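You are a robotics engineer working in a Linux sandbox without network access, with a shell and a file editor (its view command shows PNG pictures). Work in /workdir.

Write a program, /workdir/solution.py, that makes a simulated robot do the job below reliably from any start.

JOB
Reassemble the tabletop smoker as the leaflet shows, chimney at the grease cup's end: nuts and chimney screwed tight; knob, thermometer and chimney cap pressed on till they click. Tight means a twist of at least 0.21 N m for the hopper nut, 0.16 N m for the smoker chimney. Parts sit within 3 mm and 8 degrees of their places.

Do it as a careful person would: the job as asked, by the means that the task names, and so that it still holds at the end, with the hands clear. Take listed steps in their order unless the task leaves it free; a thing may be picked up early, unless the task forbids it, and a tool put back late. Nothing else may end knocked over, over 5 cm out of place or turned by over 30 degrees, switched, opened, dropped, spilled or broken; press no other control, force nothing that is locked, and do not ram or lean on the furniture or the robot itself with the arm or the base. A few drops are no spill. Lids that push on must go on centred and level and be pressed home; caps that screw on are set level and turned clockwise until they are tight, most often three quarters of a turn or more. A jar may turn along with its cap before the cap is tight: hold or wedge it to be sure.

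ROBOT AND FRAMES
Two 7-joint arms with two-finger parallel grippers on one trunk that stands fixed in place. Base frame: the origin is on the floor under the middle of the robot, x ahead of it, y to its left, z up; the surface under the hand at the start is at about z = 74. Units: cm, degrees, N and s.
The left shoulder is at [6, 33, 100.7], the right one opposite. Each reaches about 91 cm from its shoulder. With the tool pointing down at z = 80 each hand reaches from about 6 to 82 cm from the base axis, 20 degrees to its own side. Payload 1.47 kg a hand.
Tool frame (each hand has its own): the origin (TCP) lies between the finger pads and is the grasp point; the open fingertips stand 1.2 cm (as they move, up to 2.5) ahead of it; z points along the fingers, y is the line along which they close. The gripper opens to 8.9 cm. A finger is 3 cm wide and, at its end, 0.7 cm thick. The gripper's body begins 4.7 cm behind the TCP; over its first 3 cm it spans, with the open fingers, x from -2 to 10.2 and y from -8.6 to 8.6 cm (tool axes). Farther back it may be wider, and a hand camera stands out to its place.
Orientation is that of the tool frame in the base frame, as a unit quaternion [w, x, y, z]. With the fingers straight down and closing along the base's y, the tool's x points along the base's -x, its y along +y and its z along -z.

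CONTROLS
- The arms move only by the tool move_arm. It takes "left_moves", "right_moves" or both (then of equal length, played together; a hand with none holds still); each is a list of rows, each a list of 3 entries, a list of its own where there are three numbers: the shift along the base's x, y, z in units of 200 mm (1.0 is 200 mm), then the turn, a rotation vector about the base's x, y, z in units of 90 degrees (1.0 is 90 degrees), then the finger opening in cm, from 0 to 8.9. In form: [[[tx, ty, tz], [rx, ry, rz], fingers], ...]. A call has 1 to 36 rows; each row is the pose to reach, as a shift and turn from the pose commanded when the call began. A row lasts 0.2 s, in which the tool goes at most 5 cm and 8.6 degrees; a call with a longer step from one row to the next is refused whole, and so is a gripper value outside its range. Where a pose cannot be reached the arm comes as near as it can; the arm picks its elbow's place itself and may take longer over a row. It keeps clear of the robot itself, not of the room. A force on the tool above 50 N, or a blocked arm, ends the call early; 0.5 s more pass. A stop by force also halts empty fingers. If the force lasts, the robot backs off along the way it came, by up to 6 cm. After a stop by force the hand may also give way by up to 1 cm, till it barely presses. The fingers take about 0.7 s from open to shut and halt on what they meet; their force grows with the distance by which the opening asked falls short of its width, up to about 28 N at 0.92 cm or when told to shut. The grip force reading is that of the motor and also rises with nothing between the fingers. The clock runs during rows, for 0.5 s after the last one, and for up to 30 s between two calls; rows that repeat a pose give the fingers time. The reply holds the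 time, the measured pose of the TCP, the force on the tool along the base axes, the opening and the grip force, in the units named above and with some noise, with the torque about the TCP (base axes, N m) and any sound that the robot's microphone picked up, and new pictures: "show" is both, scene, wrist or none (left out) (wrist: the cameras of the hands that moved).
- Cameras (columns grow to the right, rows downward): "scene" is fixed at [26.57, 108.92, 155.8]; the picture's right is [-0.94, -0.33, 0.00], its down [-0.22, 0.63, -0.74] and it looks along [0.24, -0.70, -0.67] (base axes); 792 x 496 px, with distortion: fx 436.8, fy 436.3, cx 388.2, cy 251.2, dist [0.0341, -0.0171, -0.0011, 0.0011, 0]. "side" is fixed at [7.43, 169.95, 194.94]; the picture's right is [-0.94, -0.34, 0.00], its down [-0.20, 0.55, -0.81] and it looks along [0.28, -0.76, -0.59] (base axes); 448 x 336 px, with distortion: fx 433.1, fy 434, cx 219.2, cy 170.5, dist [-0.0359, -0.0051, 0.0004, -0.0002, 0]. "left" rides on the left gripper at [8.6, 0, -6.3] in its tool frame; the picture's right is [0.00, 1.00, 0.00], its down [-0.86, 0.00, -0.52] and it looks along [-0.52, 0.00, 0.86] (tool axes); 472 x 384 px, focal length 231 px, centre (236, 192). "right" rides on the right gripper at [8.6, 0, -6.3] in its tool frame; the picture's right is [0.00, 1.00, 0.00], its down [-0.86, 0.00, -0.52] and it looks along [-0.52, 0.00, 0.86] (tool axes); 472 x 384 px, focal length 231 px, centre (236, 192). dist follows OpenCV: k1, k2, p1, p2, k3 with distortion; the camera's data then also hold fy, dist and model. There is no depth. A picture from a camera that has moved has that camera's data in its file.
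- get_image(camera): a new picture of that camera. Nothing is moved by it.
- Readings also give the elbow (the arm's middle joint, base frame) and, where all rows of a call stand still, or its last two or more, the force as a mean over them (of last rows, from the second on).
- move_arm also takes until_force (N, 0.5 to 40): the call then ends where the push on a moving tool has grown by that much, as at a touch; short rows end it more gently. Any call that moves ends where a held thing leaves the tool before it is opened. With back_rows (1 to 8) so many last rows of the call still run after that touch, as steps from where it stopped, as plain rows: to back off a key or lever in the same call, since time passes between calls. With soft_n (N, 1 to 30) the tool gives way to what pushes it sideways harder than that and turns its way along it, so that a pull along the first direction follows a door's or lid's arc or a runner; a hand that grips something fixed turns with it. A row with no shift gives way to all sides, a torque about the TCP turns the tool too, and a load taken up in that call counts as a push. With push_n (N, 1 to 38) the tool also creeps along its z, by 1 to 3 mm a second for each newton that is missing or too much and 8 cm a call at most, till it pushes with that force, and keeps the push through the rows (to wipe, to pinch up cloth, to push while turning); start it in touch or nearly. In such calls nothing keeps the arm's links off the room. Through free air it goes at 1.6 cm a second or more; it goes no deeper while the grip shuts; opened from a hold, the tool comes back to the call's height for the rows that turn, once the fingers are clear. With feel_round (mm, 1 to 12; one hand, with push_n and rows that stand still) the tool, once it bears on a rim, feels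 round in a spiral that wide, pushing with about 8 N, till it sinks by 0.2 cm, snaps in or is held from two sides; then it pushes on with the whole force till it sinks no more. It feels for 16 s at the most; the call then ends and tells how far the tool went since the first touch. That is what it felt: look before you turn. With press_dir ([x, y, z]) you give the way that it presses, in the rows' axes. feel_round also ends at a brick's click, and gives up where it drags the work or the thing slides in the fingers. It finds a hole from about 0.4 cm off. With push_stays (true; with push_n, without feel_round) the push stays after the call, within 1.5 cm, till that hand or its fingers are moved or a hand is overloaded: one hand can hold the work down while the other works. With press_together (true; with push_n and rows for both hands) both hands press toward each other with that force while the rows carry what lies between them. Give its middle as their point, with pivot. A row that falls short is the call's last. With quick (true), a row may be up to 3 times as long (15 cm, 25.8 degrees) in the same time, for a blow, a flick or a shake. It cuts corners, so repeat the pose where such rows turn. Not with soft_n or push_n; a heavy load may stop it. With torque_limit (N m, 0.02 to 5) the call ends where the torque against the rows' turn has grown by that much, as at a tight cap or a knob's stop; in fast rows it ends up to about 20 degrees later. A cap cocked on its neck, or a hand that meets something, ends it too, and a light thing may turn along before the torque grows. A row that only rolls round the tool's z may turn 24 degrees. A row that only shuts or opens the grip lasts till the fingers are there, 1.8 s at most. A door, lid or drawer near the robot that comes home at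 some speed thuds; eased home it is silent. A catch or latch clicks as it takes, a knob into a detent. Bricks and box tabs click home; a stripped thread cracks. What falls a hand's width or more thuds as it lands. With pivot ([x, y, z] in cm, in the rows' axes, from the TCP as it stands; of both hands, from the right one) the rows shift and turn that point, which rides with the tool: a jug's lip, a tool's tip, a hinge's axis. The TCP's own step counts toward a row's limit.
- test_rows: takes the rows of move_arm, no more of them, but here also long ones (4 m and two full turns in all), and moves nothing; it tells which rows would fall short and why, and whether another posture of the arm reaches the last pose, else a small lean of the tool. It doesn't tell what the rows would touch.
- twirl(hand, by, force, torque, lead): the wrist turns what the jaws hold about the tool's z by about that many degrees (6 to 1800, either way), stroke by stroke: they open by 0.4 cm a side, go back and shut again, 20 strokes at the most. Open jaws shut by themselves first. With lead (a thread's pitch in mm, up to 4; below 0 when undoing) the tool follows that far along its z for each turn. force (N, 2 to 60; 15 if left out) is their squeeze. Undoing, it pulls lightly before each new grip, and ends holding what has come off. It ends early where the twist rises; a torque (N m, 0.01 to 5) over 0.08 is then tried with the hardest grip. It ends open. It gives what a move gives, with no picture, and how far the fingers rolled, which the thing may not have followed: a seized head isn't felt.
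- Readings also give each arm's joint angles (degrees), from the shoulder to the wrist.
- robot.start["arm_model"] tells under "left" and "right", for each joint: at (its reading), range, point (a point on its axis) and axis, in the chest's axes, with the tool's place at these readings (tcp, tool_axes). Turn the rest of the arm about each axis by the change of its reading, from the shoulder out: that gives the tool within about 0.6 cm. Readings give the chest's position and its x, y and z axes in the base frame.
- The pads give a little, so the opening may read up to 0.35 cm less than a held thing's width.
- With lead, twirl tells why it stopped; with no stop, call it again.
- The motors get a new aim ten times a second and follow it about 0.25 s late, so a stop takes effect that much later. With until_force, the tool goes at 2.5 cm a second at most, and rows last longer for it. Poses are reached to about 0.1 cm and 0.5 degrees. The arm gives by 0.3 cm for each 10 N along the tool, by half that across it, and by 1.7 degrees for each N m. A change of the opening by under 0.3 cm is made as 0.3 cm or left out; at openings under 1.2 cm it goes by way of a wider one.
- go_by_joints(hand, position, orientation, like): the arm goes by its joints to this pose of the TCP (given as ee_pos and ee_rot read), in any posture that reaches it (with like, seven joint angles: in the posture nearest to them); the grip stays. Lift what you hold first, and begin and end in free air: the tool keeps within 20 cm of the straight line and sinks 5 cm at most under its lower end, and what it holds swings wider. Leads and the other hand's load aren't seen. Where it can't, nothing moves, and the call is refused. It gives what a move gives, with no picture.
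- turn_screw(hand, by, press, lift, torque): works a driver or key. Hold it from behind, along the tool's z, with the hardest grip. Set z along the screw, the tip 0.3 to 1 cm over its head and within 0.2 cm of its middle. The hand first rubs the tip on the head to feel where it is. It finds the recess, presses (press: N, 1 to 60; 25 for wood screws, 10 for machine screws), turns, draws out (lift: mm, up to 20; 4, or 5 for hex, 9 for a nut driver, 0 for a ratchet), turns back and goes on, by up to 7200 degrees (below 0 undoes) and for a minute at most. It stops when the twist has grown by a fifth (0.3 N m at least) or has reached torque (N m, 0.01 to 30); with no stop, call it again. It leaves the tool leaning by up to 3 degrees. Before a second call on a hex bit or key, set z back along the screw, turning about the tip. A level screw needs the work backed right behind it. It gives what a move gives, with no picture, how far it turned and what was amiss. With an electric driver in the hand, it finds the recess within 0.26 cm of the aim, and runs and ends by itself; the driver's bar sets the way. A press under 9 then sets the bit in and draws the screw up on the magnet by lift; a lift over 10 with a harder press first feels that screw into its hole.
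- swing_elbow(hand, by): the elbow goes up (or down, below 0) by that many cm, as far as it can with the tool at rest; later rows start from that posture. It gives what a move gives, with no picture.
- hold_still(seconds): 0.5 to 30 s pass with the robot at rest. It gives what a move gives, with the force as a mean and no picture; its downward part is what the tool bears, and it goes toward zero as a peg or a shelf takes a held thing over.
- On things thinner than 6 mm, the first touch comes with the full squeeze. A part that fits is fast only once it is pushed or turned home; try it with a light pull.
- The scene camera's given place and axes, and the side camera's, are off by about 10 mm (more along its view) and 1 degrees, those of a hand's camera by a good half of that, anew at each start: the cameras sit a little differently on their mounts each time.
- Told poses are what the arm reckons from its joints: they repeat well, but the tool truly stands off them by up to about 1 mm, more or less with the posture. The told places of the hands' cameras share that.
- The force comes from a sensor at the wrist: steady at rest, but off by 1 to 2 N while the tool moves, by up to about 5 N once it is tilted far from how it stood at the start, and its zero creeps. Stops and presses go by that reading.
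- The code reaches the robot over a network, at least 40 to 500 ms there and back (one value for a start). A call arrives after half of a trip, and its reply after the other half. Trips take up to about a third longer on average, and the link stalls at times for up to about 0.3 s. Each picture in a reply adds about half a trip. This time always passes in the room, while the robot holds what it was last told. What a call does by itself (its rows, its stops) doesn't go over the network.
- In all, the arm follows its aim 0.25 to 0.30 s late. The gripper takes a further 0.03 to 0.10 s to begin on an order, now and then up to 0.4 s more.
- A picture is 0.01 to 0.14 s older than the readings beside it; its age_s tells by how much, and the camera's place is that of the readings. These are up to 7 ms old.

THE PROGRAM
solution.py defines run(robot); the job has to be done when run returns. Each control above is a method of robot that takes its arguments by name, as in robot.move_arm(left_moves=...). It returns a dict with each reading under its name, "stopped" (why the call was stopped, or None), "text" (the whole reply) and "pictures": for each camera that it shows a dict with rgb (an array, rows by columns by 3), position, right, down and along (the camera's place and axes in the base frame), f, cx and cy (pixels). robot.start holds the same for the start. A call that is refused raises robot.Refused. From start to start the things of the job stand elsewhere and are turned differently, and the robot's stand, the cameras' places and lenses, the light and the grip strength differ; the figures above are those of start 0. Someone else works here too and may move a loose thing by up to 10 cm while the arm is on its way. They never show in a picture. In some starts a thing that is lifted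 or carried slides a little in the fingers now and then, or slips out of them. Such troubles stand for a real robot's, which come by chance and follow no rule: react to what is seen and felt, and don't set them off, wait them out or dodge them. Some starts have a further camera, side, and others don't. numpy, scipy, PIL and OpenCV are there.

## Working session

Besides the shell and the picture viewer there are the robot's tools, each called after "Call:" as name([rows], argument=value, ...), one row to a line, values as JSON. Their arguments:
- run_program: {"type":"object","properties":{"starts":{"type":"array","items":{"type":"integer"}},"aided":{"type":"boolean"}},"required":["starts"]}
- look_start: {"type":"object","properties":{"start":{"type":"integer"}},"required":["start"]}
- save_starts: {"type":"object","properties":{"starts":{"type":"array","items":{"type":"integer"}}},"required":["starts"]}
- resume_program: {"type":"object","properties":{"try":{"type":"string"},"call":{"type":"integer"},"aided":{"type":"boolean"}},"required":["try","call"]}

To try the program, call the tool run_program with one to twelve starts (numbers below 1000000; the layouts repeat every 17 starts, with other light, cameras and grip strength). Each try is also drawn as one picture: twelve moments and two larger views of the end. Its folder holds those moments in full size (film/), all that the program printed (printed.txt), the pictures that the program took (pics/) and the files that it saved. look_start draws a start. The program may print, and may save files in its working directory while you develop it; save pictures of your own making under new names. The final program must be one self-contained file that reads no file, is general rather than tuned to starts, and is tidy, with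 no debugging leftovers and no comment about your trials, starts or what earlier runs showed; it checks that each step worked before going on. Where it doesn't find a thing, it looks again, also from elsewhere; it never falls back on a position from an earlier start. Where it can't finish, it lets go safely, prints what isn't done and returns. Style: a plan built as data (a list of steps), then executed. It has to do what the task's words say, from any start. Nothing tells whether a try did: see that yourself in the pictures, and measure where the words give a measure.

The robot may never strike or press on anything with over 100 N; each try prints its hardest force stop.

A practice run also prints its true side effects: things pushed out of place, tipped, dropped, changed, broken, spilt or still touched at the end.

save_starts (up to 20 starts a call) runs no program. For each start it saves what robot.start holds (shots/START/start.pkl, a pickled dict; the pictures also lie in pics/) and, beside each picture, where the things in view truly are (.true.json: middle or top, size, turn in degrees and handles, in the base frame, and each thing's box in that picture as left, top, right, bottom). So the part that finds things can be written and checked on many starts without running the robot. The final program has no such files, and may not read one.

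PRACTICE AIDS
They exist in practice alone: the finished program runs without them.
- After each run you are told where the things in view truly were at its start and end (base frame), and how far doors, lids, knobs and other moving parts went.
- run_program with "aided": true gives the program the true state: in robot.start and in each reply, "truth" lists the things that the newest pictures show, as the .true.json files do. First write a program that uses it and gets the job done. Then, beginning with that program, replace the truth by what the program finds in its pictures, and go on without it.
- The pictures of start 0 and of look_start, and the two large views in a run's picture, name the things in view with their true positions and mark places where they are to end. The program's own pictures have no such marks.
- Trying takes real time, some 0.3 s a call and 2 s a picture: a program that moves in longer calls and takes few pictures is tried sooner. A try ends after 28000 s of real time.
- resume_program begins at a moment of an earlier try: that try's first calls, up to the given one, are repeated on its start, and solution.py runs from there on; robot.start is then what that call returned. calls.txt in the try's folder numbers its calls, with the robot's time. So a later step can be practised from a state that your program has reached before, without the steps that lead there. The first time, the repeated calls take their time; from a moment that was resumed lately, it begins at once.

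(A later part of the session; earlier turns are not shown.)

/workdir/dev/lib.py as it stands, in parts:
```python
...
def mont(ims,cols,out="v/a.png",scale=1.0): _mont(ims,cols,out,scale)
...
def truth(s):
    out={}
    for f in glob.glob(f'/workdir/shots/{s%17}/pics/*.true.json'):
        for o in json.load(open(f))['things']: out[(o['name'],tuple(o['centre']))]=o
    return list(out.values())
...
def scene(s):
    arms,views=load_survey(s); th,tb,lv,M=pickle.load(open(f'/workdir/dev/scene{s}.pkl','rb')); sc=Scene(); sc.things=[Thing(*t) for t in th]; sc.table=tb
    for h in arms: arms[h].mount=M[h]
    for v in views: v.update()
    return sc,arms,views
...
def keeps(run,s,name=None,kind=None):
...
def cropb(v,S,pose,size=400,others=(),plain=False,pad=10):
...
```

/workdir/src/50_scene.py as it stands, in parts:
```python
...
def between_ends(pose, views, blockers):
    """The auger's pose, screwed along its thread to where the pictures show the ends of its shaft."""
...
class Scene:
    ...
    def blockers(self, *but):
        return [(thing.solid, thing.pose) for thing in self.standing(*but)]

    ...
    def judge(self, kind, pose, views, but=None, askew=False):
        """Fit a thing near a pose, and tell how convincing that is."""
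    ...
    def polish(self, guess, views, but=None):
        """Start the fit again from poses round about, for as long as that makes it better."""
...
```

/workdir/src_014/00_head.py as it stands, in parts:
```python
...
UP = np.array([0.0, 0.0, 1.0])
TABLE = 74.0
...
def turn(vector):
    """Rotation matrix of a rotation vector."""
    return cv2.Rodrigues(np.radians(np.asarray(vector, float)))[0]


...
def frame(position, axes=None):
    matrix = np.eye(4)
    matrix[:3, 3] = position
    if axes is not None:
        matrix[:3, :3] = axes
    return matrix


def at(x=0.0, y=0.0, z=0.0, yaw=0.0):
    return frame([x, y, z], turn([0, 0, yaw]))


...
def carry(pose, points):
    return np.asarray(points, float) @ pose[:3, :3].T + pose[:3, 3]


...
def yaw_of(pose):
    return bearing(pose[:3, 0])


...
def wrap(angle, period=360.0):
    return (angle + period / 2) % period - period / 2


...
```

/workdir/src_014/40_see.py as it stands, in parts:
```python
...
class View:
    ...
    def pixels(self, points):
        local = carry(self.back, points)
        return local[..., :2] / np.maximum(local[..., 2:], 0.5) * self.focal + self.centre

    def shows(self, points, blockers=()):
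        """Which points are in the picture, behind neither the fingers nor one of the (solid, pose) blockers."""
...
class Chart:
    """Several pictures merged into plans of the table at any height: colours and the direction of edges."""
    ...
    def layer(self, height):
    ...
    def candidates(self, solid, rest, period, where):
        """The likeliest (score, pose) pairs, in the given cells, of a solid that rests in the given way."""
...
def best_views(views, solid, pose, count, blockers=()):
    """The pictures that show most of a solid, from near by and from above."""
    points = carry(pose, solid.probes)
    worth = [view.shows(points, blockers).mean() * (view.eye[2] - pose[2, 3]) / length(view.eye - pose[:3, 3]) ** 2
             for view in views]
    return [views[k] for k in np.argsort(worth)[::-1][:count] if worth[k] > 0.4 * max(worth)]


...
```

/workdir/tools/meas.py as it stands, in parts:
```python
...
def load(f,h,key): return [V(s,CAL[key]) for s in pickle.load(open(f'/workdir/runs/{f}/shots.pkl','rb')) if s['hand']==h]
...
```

```bash
cd /workdir && cat > dev/t.py <<'E'
from dev.lib import *
ims=[]
for s,k in ((49,'fan'),(40,'auger'),(41,'auger'),(50,'auger'),(34,'auger')):
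    K=keeps('014',s,'survey')[0]; sc=K.scene; th=sc.all(k)[0] if sc.all(k) else None
    o=[o for o in truth(s) if KIND[o['name']]==k][0]; S=SOLIDS[k]
    p=at(*o['centre'][:2],o['centre'][2] if k=='auger' else 74,o['yaw'])
    if k=='auger':
        g=max((sc.judge(k,p@frame([0,0,0],turn([a,0,0])),K.views,th) for a in range(0,360,45)),key=score_of)
    else: g=sc.judge(k,p,K.views,th)
    ch=Chart(K.views,p[:2,3]-12,p[:2,3]+12,.3)
    c=[ch.candidates(S,r,per,ch.free) for r,per in RESTS[k]]
    print(s,k,o['centre'],o['yaw'],'true %.2f'%g.score,[[(round(a,2),(b[:2,3]-p[:2,3]).round(1).tolist(),round(wrap(yaw_of(b)-o['yaw'],180))) for a,b in x[:3]] for x in c])
    for v in best_views(K.views,S,p,3,sc.blockers(th))[:2]: ims.append(cropb(v,S,g.pose,330,pad=14))
    L=ch.layer(TABLE+1.5); ims.append(cv2.resize(np.stack([L[STEEL],L[WOOD],np.hypot(L[7].astype(float),L[8])],-1).astype(np.uint8)*2,None,fx=4,fy=4,interpolation=cv2.INTER_NEAREST))
mont(ims,5)
E
python -m dev.t
```

```text
49 fan [39.7, 2.6, 76.8] 171.0 true 0.65 [[(0.59, [-0.3, -0.0], 0), (0.57, [9.6, 3.0], -76), (0.56, [6.9, -0.9], -76)]]
40 auger [33.7, -6.9, 75.2] -22.0 true 0.46 [[(0.24, [1.2, -3.6], 72), (0.21, [-8.4, -8.1], 39), (0.19, [-8.4, 6.9], 39)], [(0.24, [1.2, -3.6], 72), (0.21, [-9.0, -4.5], -86), (0.2, [-8.1, -7.8], 39)], [(0.22, [-8.7, -6.3], -86), (0.21, [-8.1, 7.5], 33), (0.21, [1.2, -3.6], 72)]]
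41 auger [33.5, -13.5, 76.0] -90.0 true 0.49 [[(0.34, [-0.6, 2.7], 77), (0.31, [-0.6, -1.5], 71), (0.22, [-8.7, 0.3], -12)], [(0.32, [-0.6, 2.7], 77), (0.29, [-0.6, -3.0], 83), (0.23, [-9.0, 2.1], -18)], [(0.33, [-0.3, 3.6], 71), (0.33, [-0.3, -2.1], 66), (0.24, [-8.4, 0.3], -18)]]
50 auger [43.5, -23.5, 76.0] -90.0 true 0.64 [[(0.32, [0.0, 0.3], -1), (0.3, [-0.9, -2.7], 66), (0.19, [-9.9, -3.6], 5)], [(0.34, [0.0, 0.3], -1), (0.19, [-9.9, -5.7], 10), (0.19, [-9.9, -1.8], 5)], [(0.35, [0.0, 0.6], -1), (0.2, [-9.9, -3.9], 5), (0.17, [-8.4, 6.3], -79)]]
34 auger [47.4, -35.0, 75.2] 153.0 true 0.52 [[(0.25, [0.3, -0.3], -3), (0.23, [10.5, -6.0], -64), (0.21, [7.2, -8.1], 66)], [(0.27, [0.3, -0.3], -3), (0.23, [7.5, -7.5], 60), (0.22, [10.5, -6.0], -64)], [(0.24, [0.3, -0.3], -3), (0.21, [5.4, -9.9], 27), (0.21, [10.5, -6.0], -64)]]
```

View /workdir/v/a.png

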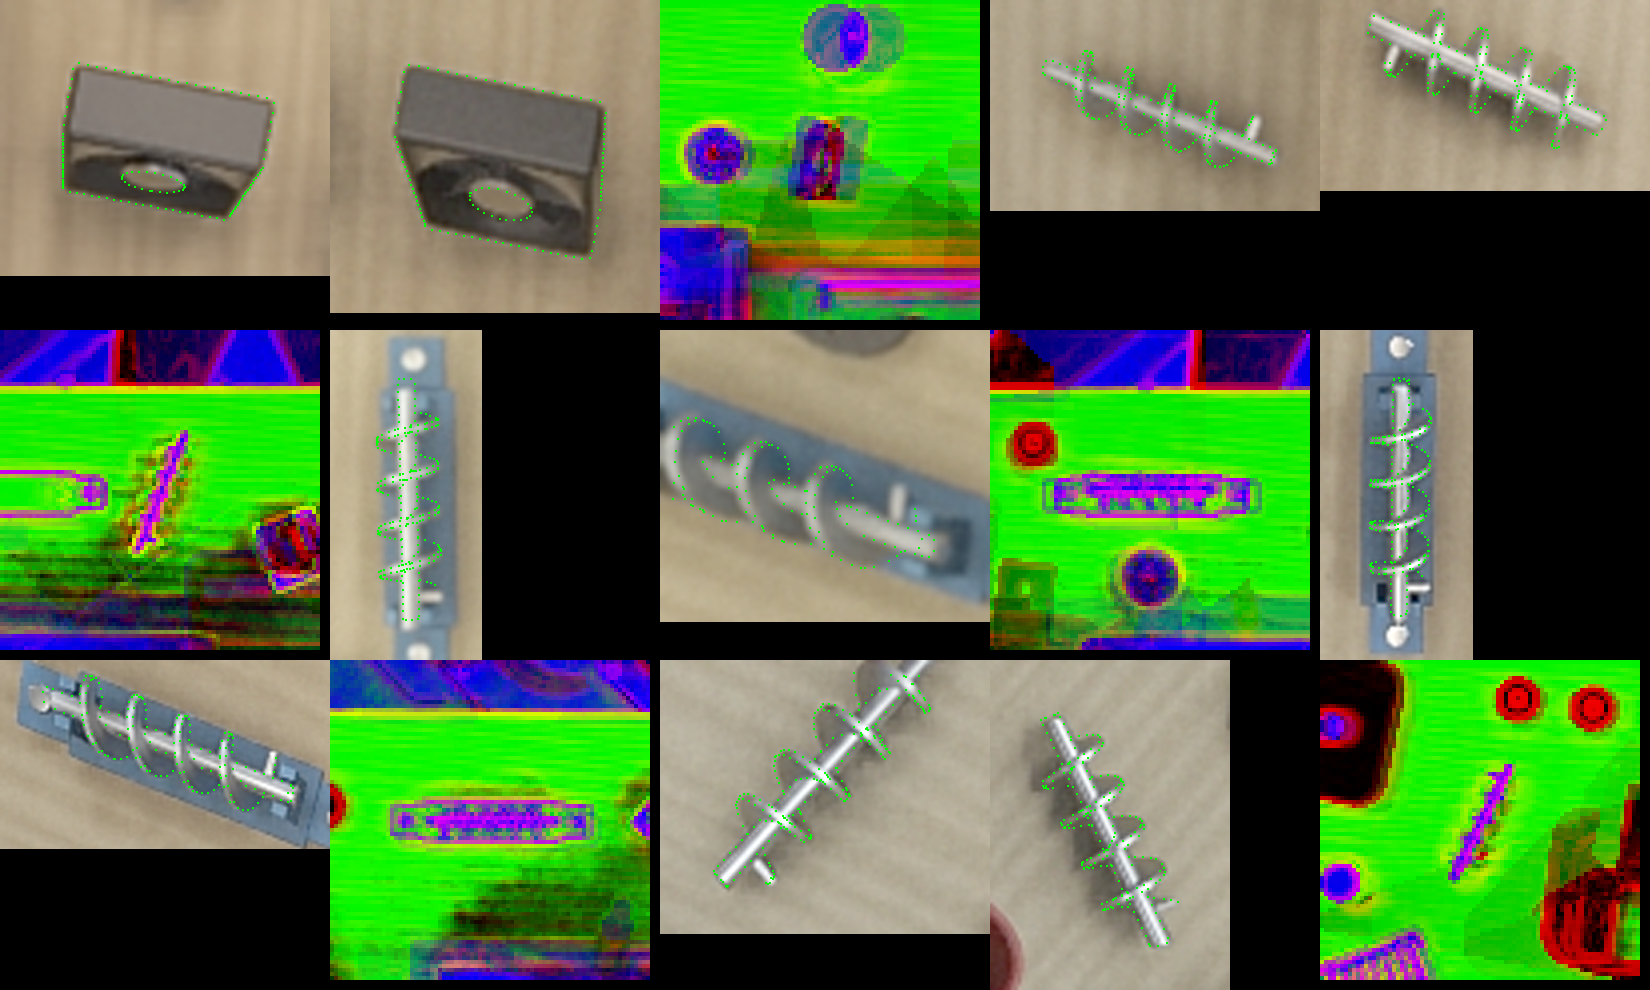

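```bash
cd /workdir && ls v | head -40; ls runs/00[1-4]*/pics | head -30; ls start0/pics; python - <<'E'
import json
d=json.load(open('/workdir/shots/0/pics/'+sorted(__import__('glob').glob('/workdir/shots/0/pics/*.true.json'))[0].split('/')[-1]))
print({k:(v if k!='things' else None) for k,v in d.items()})
print([o for o in d['things'] if 'auger' in o['name']])
E
```

```text
a.png
b.png
runs/002_start0/pics:
000_left.json
000_left.png
000_right.json
000_right.png
000_scene.json
000_scene.png
000_side.json
000_side.png
003_left.json
003_left.png
006_left.json
006_left.png

runs/003_start0/pics:
000_left.json
000_left.png
000_right.json
000_right.png
000_scene.json
000_scene.png
000_side.json
000_side.png
008_left.json
008_left.png
011_left.json
011_left.png
015_left.json
015_left.png
019_left.json
000_left.json
000_left.png
000_right.json
000_right.png
000_scene.json
000_scene.png
000_side.json
000_side.png
{'time_s': 0.0, 'things': None}
[{'name': 'pellet auger', 'centre': [47.4, -35.0, 75.2], 'size': [9.9, 2.5, 2.5], 'yaw': 153.0, 'tilt': 0, 'foot_top_z': [74.0, 76.5], 'box': [11, 141, 29, 184]}, {'name': 'auger motor', 'centre': [38.9, 5.6, 76.3], 'size': [4.6, 5.0, 4.6], 'yaw': -162.0, 'tilt': 0, 'foot_top_z': [74.0, 78.6], 'box': [207, 96, 242, 133]}]
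```

```bash
cd /workdir && cat > dev/t.py <<'E'
from dev.lib import *
best=[]
for s in (34,36,37,39,40,41,42,45,46,47,49,50):
    for K in keeps('014',s):
        lf=K.scene.all('leaflet')
        if not lf: continue
        F=lf[0].pose@frame(0.3*UP,turn([0,-60,0]))
        P=carry(F,[[x,y,0] for x in (2,10,18,26,33) for y in (-19,-10,0,10,19)])
        for v in K.views:
            sh=v.shows(P)
            if sh.mean()>.55:
                px=v.pixels(P[sh]); best.append((cv2.contourArea(cv2.convexHull(px.astype(np.float32)))*sh.mean(),v,F))
best.sort(key=lambda b:-b[0]); ims=[]
for a,v,F in best[:2]:
    g=np.stack(np.meshgrid(np.linspace(21,-21,900),np.linspace(35,0,750)),-1)
    P=carry(F,np.stack([g[...,1],g[...,0],0*g[...,0]],-1))
    ims.append(cv2.remap(v.rgb[...,::-1].copy(),v.pixels(P).astype(np.float32),None,cv2.INTER_CUBIC))
print(len(best)); mont(ims,2)
E
python -m dev.t
```

```text
9
```

View /workdir/v/a.png

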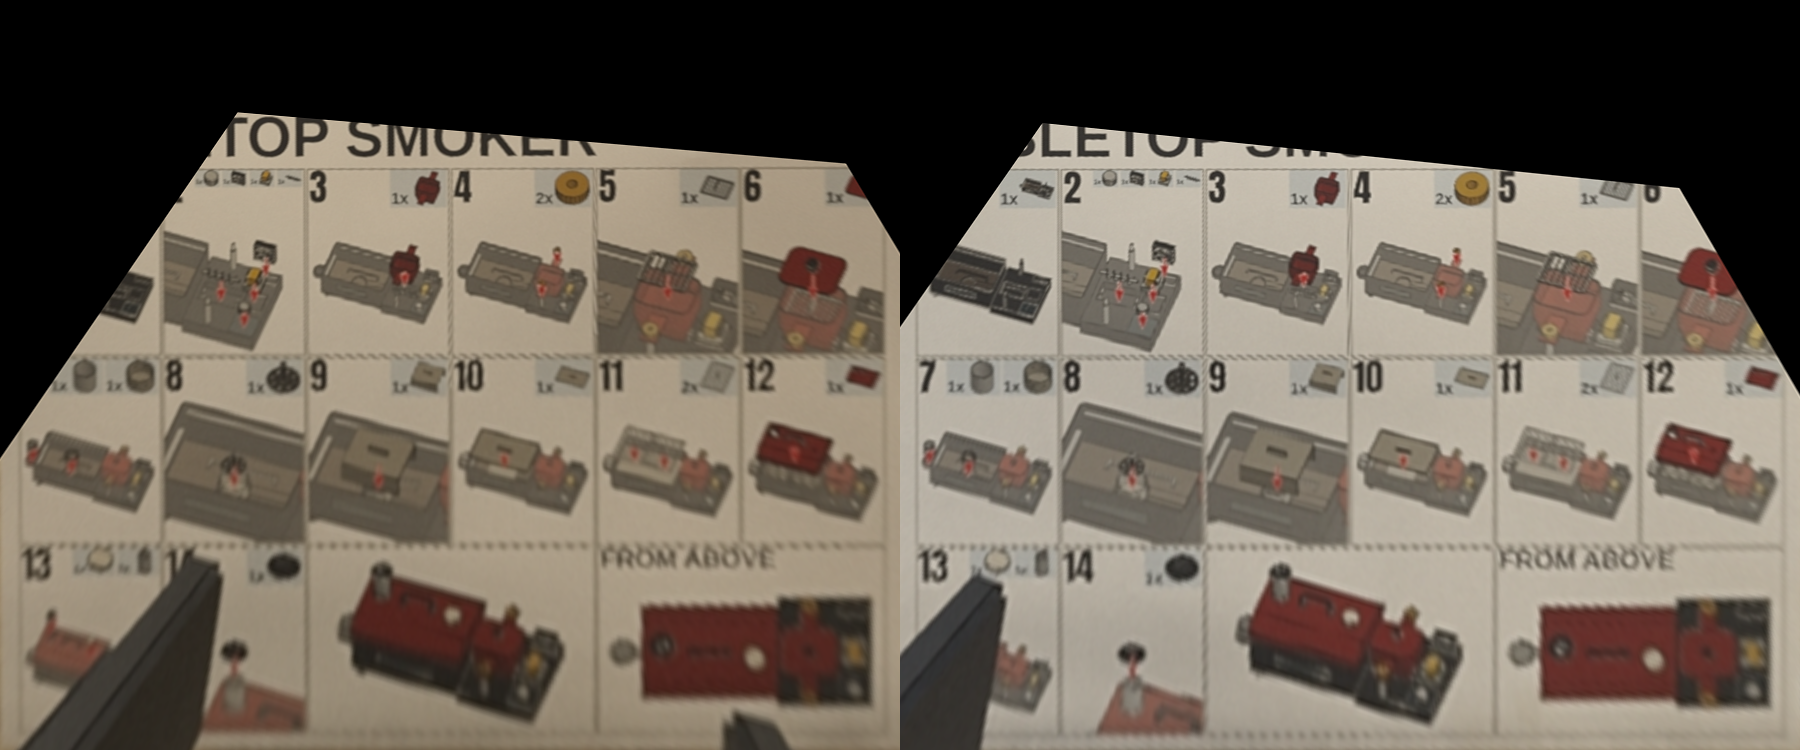

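```bash
cd /workdir && cat > dev/t.py <<'E'
from dev.lib import *
ims=[]
def ortho(v,F,w,h,z,px=36):
    g=np.stack(np.meshgrid(np.linspace(-w,w,int(2*w*px)),np.linspace(h,-h,int(2*h*px))),-1)
    P=carry(F,np.dstack([g,0*g[...,0]+z]))
    return (255*(cv2.remap(v.rgb[...,::-1].copy(),v.pixels(P).astype(np.float32),None,cv2.INTER_CUBIC)/255)**.7).astype(np.uint8)
for s in (34,39,42,45,46,49):
    K=keeps('014',s,'take','auger')[0]; o=[o for o in truth(s) if KIND[o['name']]=='auger'][0]
    g=K.scene.polish(K.scene.judge('auger',K.thing.pose,K.views,K.thing),K.views,K.thing); p=between_ends(g.pose,K.views,[])
    if abs(wrap(yaw_of(p)-o['yaw']))>90: p=p@at(yaw=180)
    print(s,'roll %.0f'%np.degrees(np.arctan2(p[2,1],p[2,2])),(p[:3,3]-o['centre']).round(2))
    F=at(*p[:3,3],yaw_of(p)); ims.append(ortho(K.views[0],F,6,2.5,0,50))
mont(ims,3,'v/b.png'); ims=[]
for k,z in (('motor',4),('hopper',7),('guard',.3),('cover',.7),('baffle',4.9),('pan',.3),('grate',.4)):
    K=keeps('014',45,'take',k)[0]; S=K.thing.solid
    ims.append(cropb(K.views[0],S,K.thing.pose,450,plain=True))
K=keeps('014',34,'take','motor')[0]; ims.append(cropb(K.views[1],K.thing.solid,K.thing.pose,450,plain=True))
mont(ims,4)
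E
python -m dev.t
```

```text
34 roll 100 [ 0.03 -0.12 -0.01]
39 roll 64 [-0.15 -0.03 -0.09]
42 roll 98 [-0.1   0.01 -0.05]
45 roll 84 [-0.03  0.02 -0.  ]
46 roll 76 [0.07 0.   0.18]
49 roll 81 [ 0.05  0.01 -0.05]
```

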